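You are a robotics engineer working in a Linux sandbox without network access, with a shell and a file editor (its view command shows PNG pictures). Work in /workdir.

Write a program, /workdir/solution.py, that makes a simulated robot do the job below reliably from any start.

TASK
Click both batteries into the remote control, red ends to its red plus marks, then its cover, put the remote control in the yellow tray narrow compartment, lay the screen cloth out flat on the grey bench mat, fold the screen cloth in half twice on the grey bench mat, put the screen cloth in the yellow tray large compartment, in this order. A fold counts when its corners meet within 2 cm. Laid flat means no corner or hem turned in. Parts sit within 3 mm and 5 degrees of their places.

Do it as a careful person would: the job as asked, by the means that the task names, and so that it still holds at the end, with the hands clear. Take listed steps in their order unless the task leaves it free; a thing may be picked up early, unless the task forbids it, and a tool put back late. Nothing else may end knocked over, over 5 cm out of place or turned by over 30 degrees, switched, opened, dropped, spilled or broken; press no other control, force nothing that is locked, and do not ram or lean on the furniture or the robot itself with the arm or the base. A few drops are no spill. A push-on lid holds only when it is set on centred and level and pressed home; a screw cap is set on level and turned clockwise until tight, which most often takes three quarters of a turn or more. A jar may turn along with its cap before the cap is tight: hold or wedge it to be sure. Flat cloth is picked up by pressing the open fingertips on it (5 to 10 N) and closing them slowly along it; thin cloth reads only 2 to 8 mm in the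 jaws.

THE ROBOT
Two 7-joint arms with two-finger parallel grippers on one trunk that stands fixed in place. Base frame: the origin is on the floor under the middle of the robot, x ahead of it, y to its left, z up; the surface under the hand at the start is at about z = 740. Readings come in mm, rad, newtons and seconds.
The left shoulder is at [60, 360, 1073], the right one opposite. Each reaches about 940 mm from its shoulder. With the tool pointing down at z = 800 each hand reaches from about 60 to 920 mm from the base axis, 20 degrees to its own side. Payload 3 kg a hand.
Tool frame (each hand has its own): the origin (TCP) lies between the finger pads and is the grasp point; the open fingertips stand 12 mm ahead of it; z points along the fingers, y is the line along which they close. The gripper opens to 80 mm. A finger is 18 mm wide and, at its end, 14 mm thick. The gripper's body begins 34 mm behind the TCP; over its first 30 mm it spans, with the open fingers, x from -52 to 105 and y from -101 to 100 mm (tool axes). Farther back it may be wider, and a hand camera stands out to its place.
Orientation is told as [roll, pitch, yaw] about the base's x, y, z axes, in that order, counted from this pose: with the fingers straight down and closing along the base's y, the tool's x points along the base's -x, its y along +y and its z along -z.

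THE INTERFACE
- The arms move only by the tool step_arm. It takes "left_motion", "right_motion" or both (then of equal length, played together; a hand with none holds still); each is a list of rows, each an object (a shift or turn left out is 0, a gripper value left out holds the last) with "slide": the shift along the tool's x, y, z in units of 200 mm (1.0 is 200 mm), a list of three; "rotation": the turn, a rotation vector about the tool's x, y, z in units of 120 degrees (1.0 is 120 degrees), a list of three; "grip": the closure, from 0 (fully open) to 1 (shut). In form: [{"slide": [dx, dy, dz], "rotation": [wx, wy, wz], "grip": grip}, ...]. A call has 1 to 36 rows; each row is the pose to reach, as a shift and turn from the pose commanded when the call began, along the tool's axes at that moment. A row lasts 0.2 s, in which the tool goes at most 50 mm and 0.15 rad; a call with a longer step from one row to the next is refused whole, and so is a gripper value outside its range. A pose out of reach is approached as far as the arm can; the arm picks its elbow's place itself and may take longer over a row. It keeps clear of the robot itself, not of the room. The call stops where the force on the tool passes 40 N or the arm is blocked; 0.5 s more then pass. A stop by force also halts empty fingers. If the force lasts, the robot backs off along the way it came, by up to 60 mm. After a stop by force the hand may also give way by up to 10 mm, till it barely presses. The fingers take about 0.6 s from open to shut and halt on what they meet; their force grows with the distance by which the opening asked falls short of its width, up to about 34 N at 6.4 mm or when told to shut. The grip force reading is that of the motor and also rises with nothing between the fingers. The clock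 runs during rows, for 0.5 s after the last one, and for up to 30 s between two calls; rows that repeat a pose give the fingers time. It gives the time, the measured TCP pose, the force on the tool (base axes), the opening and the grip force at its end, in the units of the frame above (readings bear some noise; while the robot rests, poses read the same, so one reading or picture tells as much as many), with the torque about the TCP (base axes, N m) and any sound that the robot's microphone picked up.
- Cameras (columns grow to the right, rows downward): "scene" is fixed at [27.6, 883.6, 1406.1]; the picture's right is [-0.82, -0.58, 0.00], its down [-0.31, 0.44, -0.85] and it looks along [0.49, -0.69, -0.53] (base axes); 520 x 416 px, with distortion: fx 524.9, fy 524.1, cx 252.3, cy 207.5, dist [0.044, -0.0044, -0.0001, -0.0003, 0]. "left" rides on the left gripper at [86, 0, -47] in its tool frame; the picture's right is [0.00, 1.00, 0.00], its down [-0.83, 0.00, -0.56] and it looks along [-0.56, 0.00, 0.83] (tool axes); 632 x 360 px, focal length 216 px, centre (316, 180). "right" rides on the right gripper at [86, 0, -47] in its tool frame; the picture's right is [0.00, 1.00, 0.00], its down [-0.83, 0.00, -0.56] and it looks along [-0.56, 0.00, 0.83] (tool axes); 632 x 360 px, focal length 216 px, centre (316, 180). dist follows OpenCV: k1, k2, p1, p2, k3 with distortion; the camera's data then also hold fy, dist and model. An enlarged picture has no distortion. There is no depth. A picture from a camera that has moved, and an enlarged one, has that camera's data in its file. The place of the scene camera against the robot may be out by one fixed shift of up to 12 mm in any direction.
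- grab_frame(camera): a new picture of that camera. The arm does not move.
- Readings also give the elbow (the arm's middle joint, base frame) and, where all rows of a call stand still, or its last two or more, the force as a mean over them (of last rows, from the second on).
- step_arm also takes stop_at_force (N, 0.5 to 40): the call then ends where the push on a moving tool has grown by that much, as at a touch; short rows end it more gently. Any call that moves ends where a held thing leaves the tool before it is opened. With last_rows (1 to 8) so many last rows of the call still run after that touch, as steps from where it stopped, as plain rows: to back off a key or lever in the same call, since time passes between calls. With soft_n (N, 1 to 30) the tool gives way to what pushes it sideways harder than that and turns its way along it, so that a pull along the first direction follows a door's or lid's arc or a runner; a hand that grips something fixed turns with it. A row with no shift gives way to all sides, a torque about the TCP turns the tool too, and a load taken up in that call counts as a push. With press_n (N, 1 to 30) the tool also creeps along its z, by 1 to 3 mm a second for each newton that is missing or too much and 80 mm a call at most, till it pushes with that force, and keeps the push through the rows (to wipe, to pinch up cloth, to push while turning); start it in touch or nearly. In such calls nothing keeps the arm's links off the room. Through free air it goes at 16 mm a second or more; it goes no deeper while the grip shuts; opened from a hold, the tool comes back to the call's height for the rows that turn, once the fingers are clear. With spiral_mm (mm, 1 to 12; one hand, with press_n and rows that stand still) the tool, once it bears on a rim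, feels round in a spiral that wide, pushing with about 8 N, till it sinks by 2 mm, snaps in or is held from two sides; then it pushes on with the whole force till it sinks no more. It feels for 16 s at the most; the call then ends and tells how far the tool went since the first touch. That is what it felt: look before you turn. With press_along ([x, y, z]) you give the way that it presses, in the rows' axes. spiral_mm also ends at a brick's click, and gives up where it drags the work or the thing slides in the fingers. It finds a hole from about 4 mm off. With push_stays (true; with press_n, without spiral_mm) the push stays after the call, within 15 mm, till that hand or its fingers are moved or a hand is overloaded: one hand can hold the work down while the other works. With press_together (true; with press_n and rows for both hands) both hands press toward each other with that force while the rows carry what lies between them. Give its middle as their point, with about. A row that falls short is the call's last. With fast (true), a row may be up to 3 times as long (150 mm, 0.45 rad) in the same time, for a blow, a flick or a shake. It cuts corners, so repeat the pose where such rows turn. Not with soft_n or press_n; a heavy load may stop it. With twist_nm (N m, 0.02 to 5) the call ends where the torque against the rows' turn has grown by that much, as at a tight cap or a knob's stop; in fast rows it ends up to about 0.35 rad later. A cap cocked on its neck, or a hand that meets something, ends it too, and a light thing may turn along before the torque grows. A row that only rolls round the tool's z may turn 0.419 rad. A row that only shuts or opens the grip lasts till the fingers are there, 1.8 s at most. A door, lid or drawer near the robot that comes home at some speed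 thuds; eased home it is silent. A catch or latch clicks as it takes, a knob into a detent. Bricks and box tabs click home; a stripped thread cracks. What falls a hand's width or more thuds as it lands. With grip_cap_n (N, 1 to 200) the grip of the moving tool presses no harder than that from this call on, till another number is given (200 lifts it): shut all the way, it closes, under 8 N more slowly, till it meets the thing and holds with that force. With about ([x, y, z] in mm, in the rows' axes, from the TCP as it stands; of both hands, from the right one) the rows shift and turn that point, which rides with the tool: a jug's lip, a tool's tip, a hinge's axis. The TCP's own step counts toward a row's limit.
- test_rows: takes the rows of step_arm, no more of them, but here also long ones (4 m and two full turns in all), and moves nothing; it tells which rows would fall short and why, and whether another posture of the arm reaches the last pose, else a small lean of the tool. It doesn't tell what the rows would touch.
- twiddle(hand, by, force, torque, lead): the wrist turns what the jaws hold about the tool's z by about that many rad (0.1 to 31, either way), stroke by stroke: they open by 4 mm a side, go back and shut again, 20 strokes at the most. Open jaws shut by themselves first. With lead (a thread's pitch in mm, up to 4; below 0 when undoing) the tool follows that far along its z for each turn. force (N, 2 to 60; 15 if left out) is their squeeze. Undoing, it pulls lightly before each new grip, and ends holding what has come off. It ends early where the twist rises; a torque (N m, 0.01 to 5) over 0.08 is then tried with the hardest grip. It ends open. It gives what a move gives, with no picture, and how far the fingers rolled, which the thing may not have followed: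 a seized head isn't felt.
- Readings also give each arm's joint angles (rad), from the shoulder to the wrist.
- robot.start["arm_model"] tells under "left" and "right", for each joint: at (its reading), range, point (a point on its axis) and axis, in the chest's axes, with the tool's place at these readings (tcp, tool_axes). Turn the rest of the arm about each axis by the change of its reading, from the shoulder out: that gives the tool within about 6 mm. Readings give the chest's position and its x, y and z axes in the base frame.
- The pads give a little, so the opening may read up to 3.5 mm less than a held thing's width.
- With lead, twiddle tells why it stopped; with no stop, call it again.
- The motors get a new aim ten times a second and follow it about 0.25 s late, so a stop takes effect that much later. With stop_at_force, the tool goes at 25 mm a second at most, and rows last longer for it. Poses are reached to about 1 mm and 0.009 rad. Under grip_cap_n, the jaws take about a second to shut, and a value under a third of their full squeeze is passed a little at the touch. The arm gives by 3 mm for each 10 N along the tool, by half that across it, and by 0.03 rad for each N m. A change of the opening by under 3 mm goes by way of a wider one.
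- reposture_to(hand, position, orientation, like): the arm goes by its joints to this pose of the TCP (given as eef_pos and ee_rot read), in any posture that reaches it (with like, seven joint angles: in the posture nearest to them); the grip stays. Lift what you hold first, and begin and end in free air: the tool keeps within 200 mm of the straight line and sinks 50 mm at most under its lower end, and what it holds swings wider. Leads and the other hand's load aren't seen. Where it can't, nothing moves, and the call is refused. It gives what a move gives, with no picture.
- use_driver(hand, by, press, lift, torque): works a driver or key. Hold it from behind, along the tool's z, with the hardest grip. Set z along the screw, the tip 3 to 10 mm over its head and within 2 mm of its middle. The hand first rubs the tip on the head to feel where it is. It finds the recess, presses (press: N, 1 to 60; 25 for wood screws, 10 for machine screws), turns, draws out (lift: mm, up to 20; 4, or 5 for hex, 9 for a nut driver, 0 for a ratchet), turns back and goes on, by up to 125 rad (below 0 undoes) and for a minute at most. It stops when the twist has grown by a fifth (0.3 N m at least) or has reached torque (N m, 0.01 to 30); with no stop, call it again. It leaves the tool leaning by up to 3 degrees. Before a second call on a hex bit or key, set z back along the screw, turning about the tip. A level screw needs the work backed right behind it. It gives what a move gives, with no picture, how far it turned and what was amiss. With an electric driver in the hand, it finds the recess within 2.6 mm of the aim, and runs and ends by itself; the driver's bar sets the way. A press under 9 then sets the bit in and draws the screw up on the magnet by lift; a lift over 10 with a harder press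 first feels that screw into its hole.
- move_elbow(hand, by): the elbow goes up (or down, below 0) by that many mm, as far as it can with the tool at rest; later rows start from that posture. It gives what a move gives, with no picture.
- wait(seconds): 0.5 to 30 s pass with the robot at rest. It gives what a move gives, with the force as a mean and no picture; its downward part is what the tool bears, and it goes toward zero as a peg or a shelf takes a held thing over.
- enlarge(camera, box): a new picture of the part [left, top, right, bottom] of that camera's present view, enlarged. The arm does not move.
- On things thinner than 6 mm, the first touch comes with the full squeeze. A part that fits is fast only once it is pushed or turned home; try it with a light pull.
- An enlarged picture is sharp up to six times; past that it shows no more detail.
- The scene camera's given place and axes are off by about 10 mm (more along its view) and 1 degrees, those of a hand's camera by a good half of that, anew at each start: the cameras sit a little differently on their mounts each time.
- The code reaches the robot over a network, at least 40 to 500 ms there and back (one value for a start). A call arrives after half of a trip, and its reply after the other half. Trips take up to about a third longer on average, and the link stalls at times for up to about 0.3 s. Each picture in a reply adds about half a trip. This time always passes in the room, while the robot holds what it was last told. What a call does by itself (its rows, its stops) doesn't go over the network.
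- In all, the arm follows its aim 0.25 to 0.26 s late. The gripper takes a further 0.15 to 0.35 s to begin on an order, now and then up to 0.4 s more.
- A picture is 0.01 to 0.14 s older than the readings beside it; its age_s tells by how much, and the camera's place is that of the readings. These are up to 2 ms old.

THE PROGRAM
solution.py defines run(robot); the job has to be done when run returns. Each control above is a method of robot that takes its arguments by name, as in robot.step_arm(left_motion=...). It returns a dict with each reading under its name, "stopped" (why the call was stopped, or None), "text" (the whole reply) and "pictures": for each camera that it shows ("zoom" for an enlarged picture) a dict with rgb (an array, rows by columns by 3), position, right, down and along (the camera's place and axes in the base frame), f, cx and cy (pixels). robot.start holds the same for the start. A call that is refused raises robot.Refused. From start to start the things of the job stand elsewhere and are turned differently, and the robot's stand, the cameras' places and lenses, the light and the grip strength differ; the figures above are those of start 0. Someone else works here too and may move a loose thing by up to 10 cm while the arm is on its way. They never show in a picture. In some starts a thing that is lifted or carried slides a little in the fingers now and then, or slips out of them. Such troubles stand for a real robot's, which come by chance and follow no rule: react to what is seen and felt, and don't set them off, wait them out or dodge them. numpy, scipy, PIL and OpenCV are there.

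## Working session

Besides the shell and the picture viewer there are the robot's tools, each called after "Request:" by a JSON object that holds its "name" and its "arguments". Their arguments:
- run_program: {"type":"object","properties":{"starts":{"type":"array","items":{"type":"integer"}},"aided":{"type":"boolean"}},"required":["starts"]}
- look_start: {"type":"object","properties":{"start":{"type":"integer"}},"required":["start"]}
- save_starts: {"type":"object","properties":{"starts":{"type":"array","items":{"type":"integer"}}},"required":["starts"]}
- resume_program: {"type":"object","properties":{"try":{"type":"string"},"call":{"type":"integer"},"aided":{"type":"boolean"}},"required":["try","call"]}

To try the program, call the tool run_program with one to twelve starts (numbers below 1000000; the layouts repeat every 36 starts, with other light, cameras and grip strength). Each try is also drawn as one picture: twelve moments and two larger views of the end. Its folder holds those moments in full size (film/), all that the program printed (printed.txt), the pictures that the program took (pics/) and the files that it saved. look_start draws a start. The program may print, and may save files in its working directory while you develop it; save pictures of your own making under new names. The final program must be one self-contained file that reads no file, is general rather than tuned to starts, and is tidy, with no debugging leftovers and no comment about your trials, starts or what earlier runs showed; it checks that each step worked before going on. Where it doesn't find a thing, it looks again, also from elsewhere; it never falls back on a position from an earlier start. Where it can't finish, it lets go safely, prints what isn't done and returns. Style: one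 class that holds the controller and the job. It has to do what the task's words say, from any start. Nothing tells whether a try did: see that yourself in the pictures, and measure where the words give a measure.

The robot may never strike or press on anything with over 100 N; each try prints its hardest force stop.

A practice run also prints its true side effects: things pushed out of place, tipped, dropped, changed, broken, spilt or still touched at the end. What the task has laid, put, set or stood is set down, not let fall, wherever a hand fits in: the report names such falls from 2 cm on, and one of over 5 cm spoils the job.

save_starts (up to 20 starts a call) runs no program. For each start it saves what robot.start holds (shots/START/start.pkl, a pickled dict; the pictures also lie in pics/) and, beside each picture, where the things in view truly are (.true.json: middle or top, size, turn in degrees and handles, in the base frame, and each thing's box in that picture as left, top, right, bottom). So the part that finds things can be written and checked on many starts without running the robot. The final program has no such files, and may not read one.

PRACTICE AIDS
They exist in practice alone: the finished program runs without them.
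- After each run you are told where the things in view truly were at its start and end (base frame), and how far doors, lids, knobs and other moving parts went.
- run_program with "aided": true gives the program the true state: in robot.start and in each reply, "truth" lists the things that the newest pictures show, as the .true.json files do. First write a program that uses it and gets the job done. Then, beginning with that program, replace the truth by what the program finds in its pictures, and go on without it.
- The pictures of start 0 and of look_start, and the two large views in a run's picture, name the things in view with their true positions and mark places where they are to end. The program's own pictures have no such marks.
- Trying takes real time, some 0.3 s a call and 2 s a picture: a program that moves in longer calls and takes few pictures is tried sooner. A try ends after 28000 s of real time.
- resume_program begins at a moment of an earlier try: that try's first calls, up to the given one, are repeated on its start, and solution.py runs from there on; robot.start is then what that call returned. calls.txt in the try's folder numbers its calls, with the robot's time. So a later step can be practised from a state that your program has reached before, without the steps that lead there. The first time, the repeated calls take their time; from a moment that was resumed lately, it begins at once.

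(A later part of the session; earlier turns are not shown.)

Request:
{"name": "run_program", "arguments": {"starts": [4,6,0,7,8,11,14,17,19,29], "aided": true}}

```text
start 4: the program ran to its end; ended at 480 s after 290 calls; force stops 0; side effects: none; picture: runs/034_start4/film.png
truly, at the start (base frame, mm): remote control middle [530.0, -159.0, 761.0], turned -171.0 degrees; battery middle [461.0, -104.0, 755.0], turned -171.0 degrees; battery middle [455.0, -69.0, 755.0], turned 9.0 degrees; battery cover middle [567.0, -70.0, 757.0], turned -177.0 degrees; yellow tray narrow compartment top [600.0, 368.0, 744.0], turned -86.0 degrees; screen cloth middle [520.0, 115.0, 753.0], its own corners [[443.0, -22.0, 741.0], [642.0, 47.0, 741.0], [593.0, 239.0, 744.0], [385.0, 172.0, 742.0]], 43% lying open; grey bench mat top [480.0, 111.0, 740.0], turned 0.0 degrees; yellow tray large compartment top [446.0, 358.0, 744.0], turned -86.0 degrees; remote board middle [524.0, -117.0, 745.0], turned 99.0 degrees; red loom middle [570.0, -436.0, 743.0]; yellow tray middle [491.0, 361.0, 752.0], turned -86.0 degrees; yellow loom middle [670.0, -436.0, 743.0]; red plug middle [547.0, -518.0, 745.0], turned -85.0 degrees; red plug middle [593.0, -518.0, 745.0], turned -95.0 degrees; yellow plug middle [647.0, -518.0, 745.0], turned -76.0 degrees; yellow plug middle [693.0, -518.0, 745.0], turned -109.0 degrees
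truly, at the end (base frame, mm): remote control middle [594.0, 370.0, 757.0], turned 94.0 degrees; battery middle [589.0, 319.0, 760.0], turned 94.0 degrees; battery middle [607.0, 320.0, 760.0], turned 93.0 degrees; battery cover middle [598.0, 320.0, 762.0], turned 94.0 degrees; yellow tray narrow compartment top [596.0, 368.0, 744.0], turned -86.0 degrees; screen cloth middle [520.0, 115.0, 753.0], its own corners [[443.0, -22.0, 741.0], [642.0, 47.0, 741.0], [593.0, 239.0, 744.0], [385.0, 172.0, 742.0]], 43% lying open; grey bench mat top [480.0, 111.0, 740.0], turned 0.0 degrees; yellow tray large compartment top [443.0, 357.0, 744.0], turned -86.0 degrees; yellow tray middle [488.0, 360.0, 752.0], turned -86.0 degrees; screening can middle [700.0, 607.0, 778.0], turned -90.0 degrees; fuse cap middle [647.0, 620.0, 761.0], turned -90.0 degrees; control knob middle [595.0, 610.0, 756.0], turned -40.0 degrees; pilot bulb middle [550.0, 610.0, 765.0], turned -90.0 degrees; screening can middle [700.0, 655.0, 778.0], turned -90.0 degrees; red loom middle [570.0, -436.0, 743.0]; red plug middle [547.0, -518.0, 745.0], turned -85.0 degrees
DONE
real 700

start 6: the program ran to its end; ended at 303 s after 134 calls; force stops 0; side effects: none; picture: runs/034_start6/film.png
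truly, at the start (base frame, mm): remote control middle [396.0, -265.0, 761.0], turned 91.0 degrees; battery middle [460.0, -205.0, 755.0], turned 91.0 degrees; battery middle [496.0, -204.0, 755.0], turned -89.0 degrees; battery cover middle [478.0, -315.0, 757.0], turned 85.0 degrees; yellow tray narrow compartment top [565.0, 399.0, 744.0], turned -105.0 degrees; screen cloth middle [483.0, 176.0, 753.0], its own corners [[363.0, 74.0, 741.0], [574.0, 70.0, 741.0], [595.0, 266.0, 743.0], [377.0, 276.0, 742.0]], 43% lying open; grey bench mat top [480.0, 160.0, 740.0], turned 0.0 degrees; yellow tray large compartment top [417.0, 439.0, 744.0], turned -105.0 degrees; remote board middle [438.0, -265.0, 745.0], turned 1.0 degrees; yellow tray middle [460.0, 428.0, 752.0], turned -105.0 degrees; red loom middle [570.0, -386.0, 743.0]; yellow loom middle [670.0, -386.0, 743.0]; red plug middle [547.0, -468.0, 745.0], turned -85.0 degrees; red plug middle [593.0, -468.0, 745.0], turned -95.0 degrees; yellow plug middle [647.0, -468.0, 745.0], turned -76.0 degrees; yellow plug middle [693.0, -468.0, 745.0], turned -109.0 degrees
truly, at the end (base frame, mm): remote control middle [566.0, 400.0, 757.0], turned 75.0 degrees; battery middle [561.0, 349.0, 760.0], turned 75.0 degrees; battery middle [544.0, 354.0, 760.0], turned 75.0 degrees; battery cover middle [553.0, 351.0, 762.0], turned 75.0 degrees; yellow tray narrow compartment top [565.0, 399.0, 744.0], turned -105.0 degrees; screen cloth middle [483.0, 176.0, 753.0], its own corners [[363.0, 74.0, 741.0], [574.0, 70.0, 741.0], [595.0, 266.0, 743.0], [377.0, 276.0, 742.0]], 43% lying open; grey bench mat top [480.0, 160.0, 740.0], turned 0.0 degrees; yellow tray large compartment top [417.0, 439.0, 744.0], turned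 -105.0 degrees; yellow tray middle [460.0, 428.0, 752.0], turned -105.0 degrees; red plug middle [547.0, -468.0, 745.0], turned -85.0 degrees; screening can middle [700.0, 657.0, 778.0], turned -90.0 degrees; control knob middle [595.0, 660.0, 756.0], turned -40.0 degrees; red loom middle [570.0, -386.0, 743.0]; pilot bulb middle [550.0, 660.0, 765.0], turned -90.0 degrees; fuse cap middle [647.0, 670.0, 761.0], turned -90.0 degrees; remote board middle [438.0, -265.0, 745.0], turned 1.0 degrees
DONE
real 388

start 0: the program ran to its end; ended at 189 s after 101 calls; force stops 0; side effects: none; picture: runs/034_start0/film.png
truly, at the start (base frame, mm): remote control middle [347.0, -201.0, 761.0], turned 64.0 degrees; battery middle [432.0, -175.0, 755.0], turned 64.0 degrees; battery middle [464.0, -191.0, 755.0], turned -116.0 degrees; battery cover middle [399.0, -281.0, 757.0], turned 58.0 degrees; yellow tray narrow compartment top [576.0, 400.0, 744.0], turned -78.0 degrees; screen cloth middle [505.0, 73.0, 753.0], its own corners [[396.0, -41.0, 741.0], [606.0, -24.0, 741.0], [606.0, 174.0, 743.0], [389.0, 161.0, 742.0]], 43% lying open; grey bench mat top [480.0, 111.0, 740.0], turned 0.0 degrees; yellow tray large compartment top [426.0, 368.0, 744.0], turned -78.0 degrees; red loom middle [570.0, -436.0, 743.0]; remote board middle [385.0, -219.0, 745.0], turned -26.0 degrees; yellow loom middle [670.0, -436.0, 743.0]; red plug middle [547.0, -518.0, 745.0], turned -85.0 degrees; red plug middle [593.0, -518.0, 745.0], turned -95.0 degrees; yellow plug middle [647.0, -518.0, 745.0], turned -76.0 degrees; yellow tray middle [469.0, 378.0, 752.0], turned -78.0 degrees; yellow plug middle [693.0, -518.0, 745.0], turned -109.0 degrees
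truly, at the end (base frame, mm): remote control middle [347.0, -203.0, 761.0], turned 64.0 degrees; battery middle [313.0, -298.0, 760.0], turned 58.0 degrees; battery middle [334.0, -252.0, 770.0], turned 64.0 degrees; battery cover middle [399.0, -281.0, 757.0], turned 58.0 degrees; yellow tray narrow compartment top [576.0, 400.0, 744.0], turned -78.0 degrees; screen cloth middle [505.0, 73.0, 753.0], its own corners [[396.0, -41.0, 741.0], [606.0, -24.0, 741.0], [606.0, 174.0, 743.0], [389.0, 161.0, 742.0]], 43% lying open; grey bench mat top [480.0, 111.0, 740.0], turned 0.0 degrees; yellow tray large compartment top [426.0, 368.0, 744.0], turned -78.0 degrees; red loom middle [570.0, -436.0, 743.0]; red plug middle [547.0, -518.0, 745.0], turned -85.0 degrees; red plug middle [593.0, -518.0, 745.0], turned -95.0 degrees; remote board middle [385.0, -219.0, 745.0], turned -26.0 degrees; yellow plug middle [647.0, -518.0, 745.0], turned -76.0 degrees; yellow loom middle [670.0, -436.0, 743.0]; yellow plug middle [693.0, -518.0, 745.0], turned -109.0 degrees; yellow tray middle [469.0, 378.0, 752.0], turned -78.0 degrees
NOT DONE the battery is not to be found
real 235

start 7: the program ran to its end; ended at 520 s after 299 calls; force stops 0; side effects: none; picture: runs/034_start7/film.png
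truly, at the start (base frame, mm): remote control middle [591.0, -170.0, 761.0], turned -130.0 degrees; battery middle [503.0, -175.0, 755.0], turned -130.0 degrees; battery middle [475.0, -152.0, 755.0], turned 50.0 degrees; battery cover middle [560.0, -79.0, 757.0], turned -136.0 degrees; yellow tray narrow compartment top [719.0, 390.0, 744.0], turned -90.0 degrees; screen cloth middle [534.0, 93.0, 753.0], its own corners [[439.0, -32.0, 741.0], [646.0, 8.0, 741.0], [624.0, 205.0, 744.0], [409.0, 168.0, 742.0]], 42% lying open; grey bench mat top [530.0, 60.0, 740.0], turned 0.0 degrees; yellow tray large compartment top [566.0, 391.0, 744.0], turned -90.0 degrees; remote board middle [559.0, -143.0, 745.0], turned 140.0 degrees; red loom middle [620.0, -486.0, 743.0]; yellow tray middle [610.0, 391.0, 752.0], turned -90.0 degrees; yellow loom middle [720.0, -486.0, 743.0]; red plug middle [597.0, -568.0, 745.0], turned -85.0 degrees; red plug middle [643.0, -568.0, 745.0], turned -95.0 degrees; yellow plug middle [697.0, -568.0, 745.0], turned -76.0 degrees; yellow plug middle [743.0, -568.0, 745.0], turned -109.0 degrees
truly, at the end (base frame, mm): remote control middle [725.0, 395.0, 757.0], turned 90.0 degrees; battery middle [716.0, 345.0, 760.0], turned 89.0 degrees; battery middle [734.0, 345.0, 760.0], turned 89.0 degrees; battery cover middle [725.0, 345.0, 762.0], turned 90.0 degrees; yellow tray narrow compartment top [721.0, 390.0, 744.0], turned -90.0 degrees; screen cloth middle [534.0, 93.0, 753.0], its own corners [[439.0, -32.0, 741.0], [646.0, 8.0, 741.0], [624.0, 205.0, 744.0], [409.0, 168.0, 742.0]], 42% lying open; grey bench mat top [530.0, 60.0, 740.0], turned 0.0 degrees; yellow tray large compartment top [567.0, 391.0, 744.0], turned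 -90.0 degrees; screening can middle [750.0, 557.0, 778.0], turned -90.0 degrees; yellow tray middle [612.0, 391.0, 752.0], turned -90.0 degrees; fuse cap middle [697.0, 570.0, 761.0], turned -90.0 degrees; control knob middle [645.0, 560.0, 756.0], turned -40.0 degrees; pilot bulb middle [600.0, 560.0, 765.0], turned -90.0 degrees; smoothing capacitor middle [697.0, 635.0, 778.0], turned -90.0 degrees; fittings board middle [675.0, 605.0, 750.0], turned -90.0 degrees; control knob middle [647.0, 605.0, 756.0], turned -125.0 degrees
DONE
real 800

start 8: the program ran to its end; ended at 254 s after 126 calls; force stops 0; side effects: none; picture: runs/034_start8/film.png
truly, at the start (base frame, mm): remote control middle [516.0, -209.0, 761.0], turned -55.0 degrees; battery middle [497.0, -295.0, 755.0], turned -55.0 degrees; battery middle [468.0, -316.0, 755.0], turned 125.0 degrees; battery cover middle [420.0, -215.0, 757.0], turned -61.0 degrees; yellow tray narrow compartment top [603.0, 381.0, 744.0], turned -78.0 degrees; screen cloth middle [472.0, 66.0, 753.0], its own corners [[383.0, -64.0, 741.0], [588.0, -13.0, 741.0], [556.0, 183.0, 744.0], [343.0, 135.0, 742.0]], 42% lying open; grey bench mat top [480.0, 111.0, 740.0], turned 0.0 degrees; yellow tray large compartment top [453.0, 348.0, 744.0], turned -78.0 degrees; red loom middle [570.0, -436.0, 743.0]; remote board middle [481.0, -233.0, 745.0], turned -145.0 degrees; yellow loom middle [670.0, -436.0, 743.0]; red plug middle [593.0, -518.0, 745.0], turned -95.0 degrees; red plug middle [547.0, -518.0, 745.0], turned -85.0 degrees; yellow tray middle [497.0, 358.0, 752.0], turned -78.0 degrees; yellow plug middle [647.0, -518.0, 745.0], turned -76.0 degrees; yellow plug middle [693.0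, -518.0, 745.0], turned -109.0 degrees
truly, at the end (base frame, mm): remote control middle [602.0, 378.0, 757.0], turned 103.0 degrees; battery cover middle [613.0, 329.0, 762.0], turned 103.0 degrees; yellow tray narrow compartment top [603.0, 381.0, 744.0], turned -78.0 degrees; screen cloth middle [472.0, 66.0, 753.0], its own corners [[383.0, -64.0, 741.0], [588.0, -13.0, 741.0], [556.0, 183.0, 744.0], [343.0, 135.0, 742.0]], 42% lying open; grey bench mat top [480.0, 111.0, 740.0], turned 0.0 degrees; yellow tray large compartment top [453.0, 348.0, 744.0], turned -78.0 degrees; yellow tray middle [497.0, 358.0, 752.0], turned -78.0 degrees; screening can middle [700.0, 607.0, 778.0], turned -90.0 degrees; fuse cap middle [647.0, 620.0, 761.0], turned -90.0 degrees; control knob middle [595.0, 610.0, 756.0], turned -40.0 degrees; pilot bulb middle [550.0, 610.0, 765.0], turned -90.0 degrees; screening can middle [700.0, 655.0, 778.0], turned -90.0 degrees; fittings board middle [625.0, 655.0, 750.0], turned -90.0 degrees; control knob middle [597.0, 655.0, 756.0], turned -125.0 degrees; red loom middle [570.0, -436.0, 743.0]; red plug middle [547.0, -518.0, 745.0], turned -85.0 degrees
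DONE
real 348

start 11: the program ran to its end; ended at 227 s after 139 calls; force stops 0; side effects: none; picture: runs/034_start11/film.png
truly, at the start (base frame, mm): remote control middle [374.0, -143.0, 761.0], turned -8.0 degrees; battery middle [425.0, -215.0, 755.0], turned -8.0 degrees; battery middle [420.0, -250.0, 755.0], turned 172.0 degrees; battery cover middle [313.0, -217.0, 757.0], turned -14.0 degrees; yellow tray narrow compartment top [600.0, 436.0, 744.0], turned -86.0 degrees; screen cloth middle [495.0, 66.0, 753.0], its own corners [[377.0, -38.0, 741.0], [588.0, -39.0, 741.0], [605.0, 158.0, 744.0], [387.0, 164.0, 742.0]], 43% lying open; grey bench mat top [480.0, 111.0, 740.0], turned 0.0 degrees; yellow tray large compartment top [447.0, 425.0, 744.0], turned -86.0 degrees; red loom middle [570.0, -436.0, 743.0]; yellow loom middle [670.0, -436.0, 743.0]; red plug middle [547.0, -518.0, 745.0], turned -85.0 degrees; red plug middle [593.0, -518.0, 745.0], turned -95.0 degrees; yellow plug middle [647.0, -518.0, 745.0], turned -76.0 degrees; yellow plug middle [693.0, -518.0, 745.0], turned -109.0 degrees; remote board middle [368.0, -184.0, 745.0], turned -98.0 degrees; yellow tray middle [491.0, 428.0, 752.0], turned -86.0 degrees
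truly, at the end (base frame, mm): remote control middle [601.0, 438.0, 757.0], turned 94.0 degrees; battery middle [613.0, 388.0, 760.0], turned 94.0 degrees; battery middle [595.0, 387.0, 760.0], turned 94.0 degrees; battery cover middle [604.0, 388.0, 762.0], turned 94.0 degrees; yellow tray narrow compartment top [600.0, 436.0, 744.0], turned -86.0 degrees; screen cloth middle [495.0, 66.0, 753.0], its own corners [[377.0, -38.0, 741.0], [588.0, -39.0, 741.0], [605.0, 158.0, 744.0], [387.0, 164.0, 742.0]], 43% lying open; grey bench mat top [480.0, 111.0, 740.0], turned 0.0 degrees; yellow tray large compartment top [447.0, 425.0, 744.0], turned -86.0 degrees; screening can middle [700.0, 607.0, 778.0], turned -90.0 degrees; yellow tray middle [491.0, 428.0, 752.0], turned -86.0 degrees; fuse cap middle [647.0, 620.0, 761.0], turned -90.0 degrees; control knob middle [595.0, 610.0, 756.0], turned -40.0 degrees; pilot bulb middle [550.0, 610.0, 765.0], turned -90.0 degrees; screening can middle [700.0, 655.0, 778.0], turned -90.0 degrees; fittings board middle [625.0, 655.0, 750.0], turned -90.0 degrees; control knob middle [597.0, 655.0, 756.0], turned -125.0 degrees
DONE
real 323

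start 14: the program ran to its end; ended at 16 s after 16 calls; force stops 0; side effects: none; picture: runs/034_start14/film.png
truly, at the start (base frame, mm): remote control middle [488.0, -207.0, 761.0], turned -71.0 degrees; battery middle [446.0, -285.0, 755.0], turned -71.0 degrees; battery middle [412.0, -297.0, 755.0], turned 109.0 degrees; battery cover middle [394.0, -187.0, 757.0], turned -77.0 degrees; yellow tray narrow compartment top [689.0, 351.0, 744.0], turned -82.0 degrees; screen cloth middle [472.0, 54.0, 753.0], its own corners [[391.0, -81.0, 741.0], [592.0, -18.0, 741.0], [549.0, 176.0, 744.0], [339.0, 115.0, 742.0]], 43% lying open; grey bench mat top [530.0, 60.0, 740.0], turned 0.0 degrees; yellow tray large compartment top [537.0, 328.0, 744.0], turned -82.0 degrees; yellow tray middle [581.0, 335.0, 752.0], turned -82.0 degrees; remote board middle [448.0, -221.0, 745.0], turned -161.0 degrees; red loom middle [620.0, -486.0, 743.0]; red plug middle [597.0, -568.0, 745.0], turned -85.0 degrees; red plug middle [643.0, -568.0, 745.0], turned -95.0 degrees; yellow loom middle [720.0, -486.0, 743.0]
truly, at the end (base frame, mm): remote control middle [488.0, -207.0, 761.0], turned -71.0 degrees; battery middle [446.0, -285.0, 755.0], turned -71.0 degrees; battery middle [412.0, -297.0, 755.0], turned 109.0 degrees; battery cover middle [394.0, -187.0, 757.0], turned -77.0 degrees; yellow tray narrow compartment top [689.0, 351.0, 744.0], turned -82.0 degrees; screen cloth middle [472.0, 54.0, 753.0], its own corners [[391.0, -81.0, 741.0], [592.0, -18.0, 741.0], [549.0, 176.0, 744.0], [339.0, 115.0, 742.0]], 43% lying open; grey bench mat top [530.0, 60.0, 740.0], turned 0.0 degrees; yellow tray large compartment top [537.0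, 328.0, 744.0], turned -82.0 degrees; yellow tray middle [581.0, 335.0, 752.0], turned -82.0 degrees; remote board middle [448.0, -221.0, 745.0], turned -161.0 degrees; pilot bulb middle [600.0, 560.0, 765.0], turned -90.0 degrees; control knob middle [645.0, 560.0, 756.0], turned -40.0 degrees; screening can middle [750.0, 557.0, 778.0], turned -90.0 degrees; fuse cap middle [697.0, 570.0, 761.0], turned -90.0 degrees; control knob middle [647.0, 605.0, 756.0], turned -125.0 degrees; screening can middle [750.0, 605.0, 778.0], turned -90.0 degrees
NOT DONE the things of the job are not all to be found
real 26

start 17: the program ran to its end; ended at 228 s after 127 calls; force stops 0; side effects: none; picture: runs/034_start17/film.png
truly, at the start (base frame, mm): remote control middle [503.0, -124.0, 761.0], turned 12.0 degrees; battery middle [576.0, -175.0, 755.0], turned 12.0 degrees; battery middle [583.0, -210.0, 755.0], turned -168.0 degrees; battery cover middle [471.0, -214.0, 757.0], turned 6.0 degrees; yellow tray narrow compartment top [573.0, 455.0, 744.0], turned -108.0 degrees; screen cloth middle [520.0, 158.0, 753.0], its own corners [[434.0, 27.0, 741.0], [637.0, 82.0, 741.0], [602.0, 276.0, 744.0], [390.0, 224.0, 742.0]], 43% lying open; grey bench mat top [480.0, 210.0, 740.0], turned 0.0 degrees; yellow tray large compartment top [427.0, 501.0, 744.0], turned -108.0 degrees; yellow tray middle [469.0, 488.0, 752.0], turned -108.0 degrees; red loom middle [570.0, -336.0, 743.0]; remote board middle [512.0, -165.0, 745.0], turned -78.0 degrees; yellow loom middle [670.0, -336.0, 743.0]; red plug middle [593.0, -418.0, 745.0], turned -95.0 degrees; yellow plug middle [647.0, -418.0, 745.0], turned -76.0 degrees; red plug middle [547.0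, -418.0, 745.0], turned -85.0 degrees; yellow plug middle [693.0, -418.0, 745.0], turned -109.0 degrees
truly, at the end (base frame, mm): remote control middle [572.0, 452.0, 757.0], turned 72.0 degrees; battery middle [565.0, 402.0, 760.0], turned 72.0 degrees; battery middle [548.0, 407.0, 760.0], turned 72.0 degrees; battery cover middle [557.0, 405.0, 762.0], turned 72.0 degrees; yellow tray narrow compartment top [573.0, 455.0, 744.0], turned -108.0 degrees; screen cloth middle [520.0, 158.0, 753.0], its own corners [[434.0, 27.0, 741.0], [637.0, 82.0, 741.0], [602.0, 276.0, 744.0], [390.0, 224.0, 742.0]], 43% lying open; grey bench mat top [480.0, 210.0, 740.0], turned 0.0 degrees; yellow tray large compartment top [427.0, 501.0, 744.0], turned -108.0 degrees; yellow tray middle [469.0, 488.0, 752.0], turned -108.0 degrees; red plug middle [547.0, -418.0, 745.0], turned -85.0 degrees; screening can middle [700.0, 707.0, 778.0], turned -90.0 degrees; control knob middle [595.0, 710.0, 756.0], turned -40.0 degrees; pilot bulb middle [550.0, 710.0, 765.0], turned -90.0 degrees; fuse cap middle [647.0, 720.0, 761.0], turned -90.0 degrees; red plug middle [593.0, -418.0, 745.0], turned -95.0 degrees; red loom middle [570.0, -336.0, 743.0]
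DONE
real 308

start 19: the program ran to its end; ended at 279 s after 183 calls; force stops 0; side effects: none; picture: runs/034_start19/film.png
truly, at the start (base frame, mm): remote control middle [487.0, -283.0, 761.0], turned 162.0 degrees; battery middle [451.0, -203.0, 755.0], turned 162.0 degrees; battery middle [462.0, -169.0, 755.0], turned -18.0 degrees; battery cover middle [560.0, -221.0, 757.0], turned 156.0 degrees; yellow tray narrow compartment top [640.0, 424.0, 744.0], turned -73.0 degrees; screen cloth middle [456.0, 85.0, 753.0], its own corners [[388.0, -57.0, 741.0], [583.0, 24.0, 741.0], [522.0, 212.0, 743.0], [319.0, 133.0, 742.0]], 43% lying open; grey bench mat top [480.0, 111.0, 740.0], turned 0.0 degrees; yellow tray large compartment top [493.0, 378.0, 744.0], turned -73.0 degrees; remote board middle [500.0, -243.0, 745.0], turned 72.0 degrees; red loom middle [570.0, -436.0, 743.0]; yellow tray middle [536.0, 391.0, 752.0], turned -73.0 degrees; yellow loom middle [670.0, -436.0, 743.0]; red plug middle [547.0, -518.0, 745.0], turned -85.0 degrees; red plug middle [593.0, -518.0, 745.0], turned -95.0 degrees; yellow plug middle [647.0, -518.0, 745.0], turned -76.0 degrees; yellow plug middle [693.0, -518.0, 745.0], turned -109.0 degrees
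truly, at the end (base frame, mm): remote control middle [642.0, 423.0, 757.0], turned 107.0 degrees; battery middle [665.0, 378.0, 760.0], turned 108.0 degrees; battery middle [648.0, 373.0, 760.0], turned 107.0 degrees; battery cover middle [657.0, 376.0, 762.0], turned 107.0 degrees; yellow tray narrow compartment top [640.0, 424.0, 744.0], turned -73.0 degrees; screen cloth middle [456.0, 85.0, 753.0], its own corners [[388.0, -57.0, 741.0], [583.0, 24.0, 741.0], [522.0, 212.0, 743.0], [319.0, 133.0, 742.0]], 43% lying open; grey bench mat top [480.0, 111.0, 740.0], turned 0.0 degrees; yellow tray large compartment top [493.0, 378.0, 744.0], turned -73.0 degrees; screening can middle [700.0, 607.0, 778.0], turned -90.0 degrees; yellow tray middle [536.0, 391.0, 752.0], turned -73.0 degrees; fuse cap middle [647.0, 620.0, 761.0], turned -90.0 degrees; control knob middle [595.0, 610.0, 756.0], turned -40.0 degrees; screening can middle [700.0, 655.0, 778.0], turned -90.0 degrees; pilot bulb middle [550.0, 610.0, 765.0], turned -90.0 degrees; fittings board middle [625.0, 655.0, 750.0], turned -90.0 degrees; control knob middle [597.0, 655.0, 756.0], turned -125.0 degrees
DONE
real 407

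start 29: the program ran to its end; ended at 333 s after 226 calls; force stops 0; side effects: none; picture: runs/034_start29/film.png
truly, at the start (base frame, mm): remote control middle [361.0, -239.0, 761.0], turned 128.0 degrees; battery middle [375.0, -152.0, 755.0], turned 128.0 degrees; battery middle [404.0, -130.0, 755.0], turned -52.0 degrees; battery cover middle [456.0, -228.0, 757.0], turned 122.0 degrees; yellow tray narrow compartment top [602.0, 441.0, 744.0], turned -64.0 degrees; screen cloth middle [529.0, 158.0, 753.0], its own corners [[438.0, 30.0, 741.0], [643.0, 77.0, 741.0], [616.0, 273.0, 744.0], [402.0, 229.0, 742.0]], 43% lying open; grey bench mat top [480.0, 111.0, 740.0], turned 0.0 degrees; yellow tray large compartment top [463.0, 375.0, 744.0], turned -64.0 degrees; remote board middle [394.0, -213.0, 745.0], turned 38.0 degrees; red loom middle [570.0, -436.0, 743.0]; red plug middle [547.0, -518.0, 745.0], turned -85.0 degrees; red plug middle [593.0, -518.0, 745.0], turned -95.0 degrees; yellow loom middle [670.0, -436.0, 743.0]; yellow plug middle [647.0, -518.0, 745.0], turned -76.0 degrees; yellow plug middle [693.0, -518.0, 745.0], turned -109.0 degrees; yellow tray middle [503.0, 394.0, 752.0], turned -64.0 degrees
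truly, at the end (base frame, mm): remote control middle [603.0, 444.0, 757.0], turned 116.0 degrees; battery middle [632.0, 402.0, 760.0], turned 116.0 degrees; battery middle [616.0, 395.0, 760.0], turned 116.0 degrees; battery cover middle [624.0, 399.0, 762.0], turned 116.0 degrees; yellow tray narrow compartment top [602.0, 442.0, 744.0], turned -64.0 degrees; screen cloth middle [529.0, 158.0, 753.0], its own corners [[438.0, 30.0, 741.0], [643.0, 77.0, 741.0], [616.0, 273.0, 744.0], [402.0, 229.0, 742.0]], 43% lying open; grey bench mat top [480.0, 111.0, 740.0], turned 0.0 degrees; yellow tray large compartment top [464.0, 376.0, 744.0], turned -64.0 degrees; screening can middle [700.0, 607.0, 778.0], turned -90.0 degrees; fuse cap middle [647.0, 620.0, 761.0], turned -90.0 degrees; control knob middle [595.0, 610.0, 756.0], turned -40.0 degrees; pilot bulb middle [550.0, 610.0, 765.0], turned -90.0 degrees; yellow tray middle [504.0, 395.0, 752.0], turned -64.0 degrees; screening can middle [700.0, 655.0, 778.0], turned -90.0 degrees; fittings board middle [625.0, 655.0, 750.0], turned -90.0 degrees; control knob middle [597.0, 655.0, 756.0], turned -125.0 degrees
DONE
real 521
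```

```bash
cd /workdir
for s in 0 14 4 7; do echo "== $s"; cut -c1-190 runs/034_start$s/log.txt; done
```

```text
== 0
  mat [482.5 109.5] 0.1
  board [ 389.1 -218.9] 64.1 0.24
  lens left [ 4.9  0.5 -5.9 -2.8  0.6 -2.3] (array([710,  83,  51,  84,  99]), np.float64(0.133))
  lens right [ 0.8  1.7  4.3  0.5 -1.1 -1. ] (array([846, 132, 103, 183, 160]), np.float64(0.102))
 battery [ 432. -175.] 755.0 left 30 True
  lower [0.  0.3 0.3] 12.6 
 battery [ 464. -191.] 755.0 right 35 False
  lower [-1.5  1.2  0.3] 12.9 
 battery [ 530. -219.] 747.0 left 30 True
  lower [-0.4 -1.6  8.9] 12.5 
NOT DONE the battery is not to be found
real 235
== 14
  mat [522.5  56. ] 0.14
  board [ 441.6 -225.2] 109.3 0.24
NOT DONE the things of the job are not all to be found
real 26
== 4
  mat [477.  109.5] 0.13
  board [ 520.1 -119.9] 9.3 0.1
  lens left [ 1.   1.4 -4.3  1.6 -2.3 -0.5] (array([816,  60,  45,  81,  92]), np.float64(0.114))
  lens right [-3.9  1.2 -4.5  0.7  1.1 -0.9] (array([927, 104, 119, 112, 167]), np.float64(0.098))
 battery [456. -69.] 755.0 right 35 True
  carry [-72.    43.1    1.    -0.     0.     1.81] 0.0 ['stopped in row 14 (right hand): the held thing left the tool; the commanded pose is now the measured one']
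 battery [484. -67.] 755.0 right 35 True
  carry [-76.82  60.72  -0.3    0.    -0.     2.41] 0.0 ['stopped in row 9 (right hand): the held thing left the tool; the commanded pose is now the measured one']
 battery [489. -67.] 755.0 right 35 True
  lower [0.4 0.2 6.1] 12.7 
  press -0.8 [-1.4, -1.8, 12.7]  snap
 battery [ 460. -105.] 755.0 right 35 True
  lower [ 0.5 -0.5  1.4] 12.7  snap
  press -0.3 [-1.8, -1.2, 12.8]  snap snap
  lower [-1.2  1.5 15.1] 44.8  snap snap
  lower [ 0.3 -1.  15.1] 44.8  snap snap
  lower [ 0.3  0.9 15. ] 44.8  snap snap
  lower [-0.3 -0.7 14.8] 45.0  snap snap
  lower [-0.4 -0.2 15.2] 44.7  snap snap
  lower [0.4 0.2 3.9] 44.7  snap snap
  lower [0.1 0.1 9.7] 44.9  snap snap
  lower [-0.7  0.   9.2] 44.9  snap snap
  lower [0.7 0.2 9.4] 44.9  snap snap
  lower [ 0.1 -0.1 10.7] 44.9  snap snap
  lower [ 0.5 -0.  10.5] 44.9  snap snap
  lower [-1.  -0.2 -0.1] 44.9  snap snap
  lower [ 0.5  0.7 10.5] 45.0  snap snap
  lower [ 0.8 -0.9 10.6] 45.0  snap snap
  lower [-1.6  0.3 17.5] 45.0  snap snap
  lower [ 1.1  0.3 10.4] 45.0  snap snap
  lower [ 0.4 -0.1 17. ] 45.0  snap snap
  lower [-1.2 -1.1 -0.5] 45.0  snap snap
  lower [ 0.5  1.  17.2] 44.9  snap snap
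  lower [-0.   0.3 16.4] 44.9  snap snap
  lower [-0.2 -0.8 16. ] 44.9  snap snap
  lower [-0.9 -0.3 15.4] 44.9  snap snap
  lower [ 0.   0.6 15.1] 44.9  snap snap
  lower [ 0.9 -0.5  1.3] 44.9  snap snap
  lower [-0.7 -0.   2.1] 44.9 ap snap snap
  press -0.3 [-4.8, -1.5, 19.3] ap snap snap
  offset [-519.9  103.3] 774.4530646928463
 remote [ 532. -157.] 748.0 [599. 369.] left 30
  lower [-0.7  0.4 -2.1] 45.7 ap snap snap
  offset [1.8 1.5] 773.7790940733321
DONE
real 700
== 7
  mat [524.  60.] 0.05
  mat [534.5  60. ] 0.06
  board [ 555.8 -143. ] 51.3 0.11
  lens left [ 2.6 -3.7 -6.6  1.7 -1.3  1.1] (array([1008,  102,   68,   99,  150]), np.float64(0.106))
  lens right [ 1.   1.8 -3.2 -1.  -0.3  4.5] (array([642,  80,  77, 102, 128]), np.float64(0.112))
 battery [ 475. -152.] 755.0 left 30 True
  lower [0.6 0.3 5.4] 13.0 
  press -0.6 [-3.9, -1.4, 16.6]  snap
 battery [ 502. -175.] 755.0 right 35 True
  lower [ 1.1 -1.3  5.3] 13.0  snap
  press -0.5 [-1.6, -1.5, 14.5]  snap snap
  lower [-0.9 -1.  12. ] 44.8  snap snap
  lower [ 0.9  0.1 11.7] 44.8  snap snap
  lower [-0.8  0.5 12. ] 44.8  snap snap
  lower [-0.1 -0.4 12.2] 44.8  snap snap
  lower [ 0.8  0.8 11.9] 44.8  snap snap
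  lower [-1.4  0.   0.8] 44.8  snap snap
  lower [ 1.  -0.6 12.5] 45.2  snap snap
  lower [-1.1 -0.1 11.4] 45.5  snap snap
  lower [ 0.6  0.5 13.3] 45.3  snap snap
  lower [-0.6  0.  10. ] 45.4  snap snap
  lower [ 1.5 -0.1 15.9] 45.4  snap snap
  lower [-1.1 -0.2  4.3] 45.2  snap snap
  lower [ 1.1 -0.2 10.6] 45.4  snap snap
  lower [ 0.3  0.4 10.6] 45.4  snap snap
  lower [-1.  -1.1 10.6] 45.4  snap snap
  lower [0.1 0.5 9.2] 45.5  snap snap
  lower [-0.4  0.3  9. ] 45.4  snap snap
  lower [ 0.3 -0.   1.5] 45.4  snap snap
  lower [-0.5 -1.1 11.1] 45.0  snap snap
  lower [-0.3  0.9 10.7] 45.0  snap snap
  lower [ 0.6 -0.6 11.1] 45.0  snap snap
  lower [-1.1  0.5 11.1] 45.0  snap snap
  lower [ 0.3 -0.1 14.1] 44.9  snap snap
  lower [0.7 1.2 5. ] 45.2  snap snap
  lower [ 0.2 -1.4 10.4] 44.9  snap snap
  lower [-0.2  0.2 12.3] 44.8  snap snap
  lower [-0.2 -0.6  9.1] 44.8  snap snap
  lower [-0.5  0.4 12.8] 44.8  snap snap
  lower [ 0.4 -0.2 12.9] 44.8  snap snap
  lower [-0.2  1.2  2.6] 44.8  snap snap
  lower [ 0.1 -0.3 13.1] 45.0  snap snap
  lower [-0.4  0.4 11.9] 45.0  snap snap
  lower [ 0.7 -0.8 13.5] 45.0  snap snap
  lower [ 0.  -0.4 11.7] 45.0  snap snap
  lower [-1. -0.  3.] 45.0 ap snap snap
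  press -0.2 [-4.1, -3.8, 19.6] ap snap snap
  offset [-557.3  120.7] 775.8865985915568
 remote [ 593. -167.] 748.0 [719. 389.] left 30
  lower [ 4.9  2.7 -2.9] 45.9 ap snap snap
  offset [ 5.  -3.9] 772.534367011029
DONE
real 800
```

```bash
cd /workdir && for s in 29 19; do echo "== $s"; cut -c1-150 runs/034_start$s/log.txt | tail -n +5; done; grep -h "lens" runs/034*/log.txt | cut -c1-110
```

```text
== 29
 battery [ 375. -152.] 755.0 right 35 True
  lower [ 1.1 -0.4  0.4] 12.8 
  press -1.0 [-1.5, -0.7, 20.8]  snap
 battery [ 404. -130.] 755.0 right 33 True
  lower [-0.6  0.7  0.2] 13.0  snap
  press -0.2 [0.2, 0.6, 5.2]  snap snap
  lower [-0.  -0.6  9.4] 45.5  snap snap
  lower [-0.4  0.8  9.5] 45.5  snap snap
  lower [ 0.9 -0.6  9.7] 45.5  snap snap
  lower [-0.3  1.3  9.1] 45.5  snap snap
  lower [-0.4 -1.6  9.7] 45.5  snap snap
  lower [ 0.4  0.1 -1.4] 45.5  snap snap
  lower [-0.8  0.1 11.5] 45.1  snap snap
  lower [ 0.6  0.  11.3] 45.1  snap snap
  lower [-0.1  0.3 11.6] 45.1  snap snap
  lower [ 0.7 -0.3 11.6] 45.1  snap snap
  lower [-1.1 -0.3 11.6] 45.1  snap snap
  lower [0.6 0.2 1.1] 45.1  snap snap
  lower [-0.2 -0.1 10.5] 45.3  snap snap
  lower [ 0.2 -0.3 10.1] 45.3  snap snap
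  lower [ 0.3 -0.8 10.9] 45.3  snap snap
  lower [ 0.2  0.9 10.5] 45.3  snap snap
  lower [-0.9  0.6 16.5] 45.3  snap snap
  lower [0.8 0.7 0.3] 45.3  snap snap
  lower [-0.5 -1.9 10.6] 45.1  snap snap
  lower [ 0.   0.7 14.8] 45.2  snap snap
  lower [-0.2  0.3  4.1] 45.2 ap snap snap
  press 0.2 [0.2, -0.9, 4.0] ap snap snap
  offset [-507.6  510.7] 776.1074046414909
 remote [ 361. -236.] 748.0 [603. 442.] left 30
  lower [-0.9  1.9  2.5] 45.8 ap snap snap
  offset [ 1.6 -0.6] 771.9966512053803
DONE
real 521
== 19
 battery [ 451. -204.] 755.0 right 35 True
  lower [-0.5  0.4  5.3] 13.1 
  press -0.6 [-1.4, -0.8, 15.4]  snap
 battery [ 462. -170.] 755.0 right 35 True
  lower [ 0.2 -0.5  0.4] 12.4  snap
  press -1.0 [-3.3, 1.2, 16.3]  snap snap
  lower [ 0.3  0.3 11.5] 45.2  snap snap
  lower [ 0.8 -1.  11.5] 45.2  snap snap
  lower [-0.1  0.5 11.2] 45.2  snap snap
  lower [-0.3  0.  11. ] 45.2  snap snap
  lower [-0.3 -0.2 11.7] 45.2  snap snap
  lower [0.3 0.6 0.4] 45.2  snap snap
  lower [ 0.3  0.4 11.8] 44.7  snap snap
  lower [ 0.  -0.6 11.9] 44.7  snap snap
  lower [ 0.  -0.4 11.9] 44.7  snap snap
  lower [ 0.1  0.5 11.9] 44.7  snap snap
  lower [-0.7 -0.6  1.1] 44.7 ap snap snap
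  press -0.2 [-4.5, -1.0, 18.7] ap snap snap
  offset [-632.7  353.1] 776.3101886025458
 remote [ 490. -285.] 748.0 [641. 424.] left 10
  carry [-1.3375e+02 -6.2080e+02  1.0000e-01 -0.0000e+00 -0.0000e+00  8.4000e-01] 0.4 ['stopped in row 10 (left hand): the held thing left the tool; t
  offset [-616.2  343.7] 775.6702162639492
 remote [ 494. -266.] 748.0 [641. 424.] left 23
  lower [ 1.3 -1.  -0.3] 45.8 ap snap snap
  offset [-0.2 -1.4] 772.0931718039732
DONE
real 407
  lens left [ 4.9  0.5 -5.9 -2.8  0.6 -2.3] (array([710,  83,  51,  84,  99]), np.float64(0.133))
  lens right [ 0.8  1.7  4.3  0.5 -1.1 -1. ] (array([846, 132, 103, 183, 160]), np.float64(0.102))
  lens left [-6.  -0.2 -4.3 -1.7 -0.1  0.1] (array([1047,  118,   86,   77,  151]), np.float64(0.094))
  lens right [-7.1  1.4  7.5  1.2  2.7  0.9] (array([716, 123,  41, 103, 119]), np.float64(0.104))
  lens left [-5.3  1.1 -1.3 -0.9  0.1  1.8] (array([1335,  148,  110,  153,  169]), np.float64(0.097))
  lens right [ 3.6  1.2 -6.5  0.1 -0.1  0.7] (array([686,  74,  56,  92, 132]), np.float64(0.105))
  lens left [-5.1  5.6 -0.9  0.  -0.2  3.2] (array([1123,  100,   43,   83,  106]), np.float64(0.105))
  lens right [-9.4  4.7 -0.9  0.8  0.4  2.1] (array([681, 112,  80,  92, 134]), np.float64(0.125))
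  lens left [ 8.1 -6.  -4.5 -0.9 -1.  -1.7] (array([1713,  195,  107,  135,  253]), np.float64(0.102))
  lens right [-0.9  0.9  3.9  1.6 -0.2  0.1] (array([580,  91,  67,  85, 105]), np.float64(0.098))
  lens left [ 1.   1.4 -4.3  1.6 -2.3 -0.5] (array([816,  60,  45,  81,  92]), np.float64(0.114))
  lens right [-3.9  1.2 -4.5  0.7  1.1 -0.9] (array([927, 104, 119, 112, 167]), np.float64(0.098))
  lens left [ 0.7  1.4 -1.5 -0.7 -1.2  1. ] (array([1395,  129,   83,  124,  153]), np.float64(0.104))
  lens right [ 4.   1.1 -2.8 -0.9  0.4  0.1] (array([830, 154, 123, 150, 172]), np.float64(0.103))
  lens left [ 2.6 -3.7 -6.6  1.7 -1.3  1.1] (array([1008,  102,   68,   99,  150]), np.float64(0.106))
  lens right [ 1.   1.8 -3.2 -1.  -0.3  4.5] (array([642,  80,  77, 102, 128]), np.float64(0.112))
  lens left [-3.  -1.3  2.2  0.4 -0.9 -1.7] (array([1687,  243,  114,  198,  248]), np.float64(0.095))
  lens right [-6.4 -5.9 -1.8  2.5 -1.8 -0.9] (array([525,  89,  45,  68, 110]), np.float64(0.101))
```

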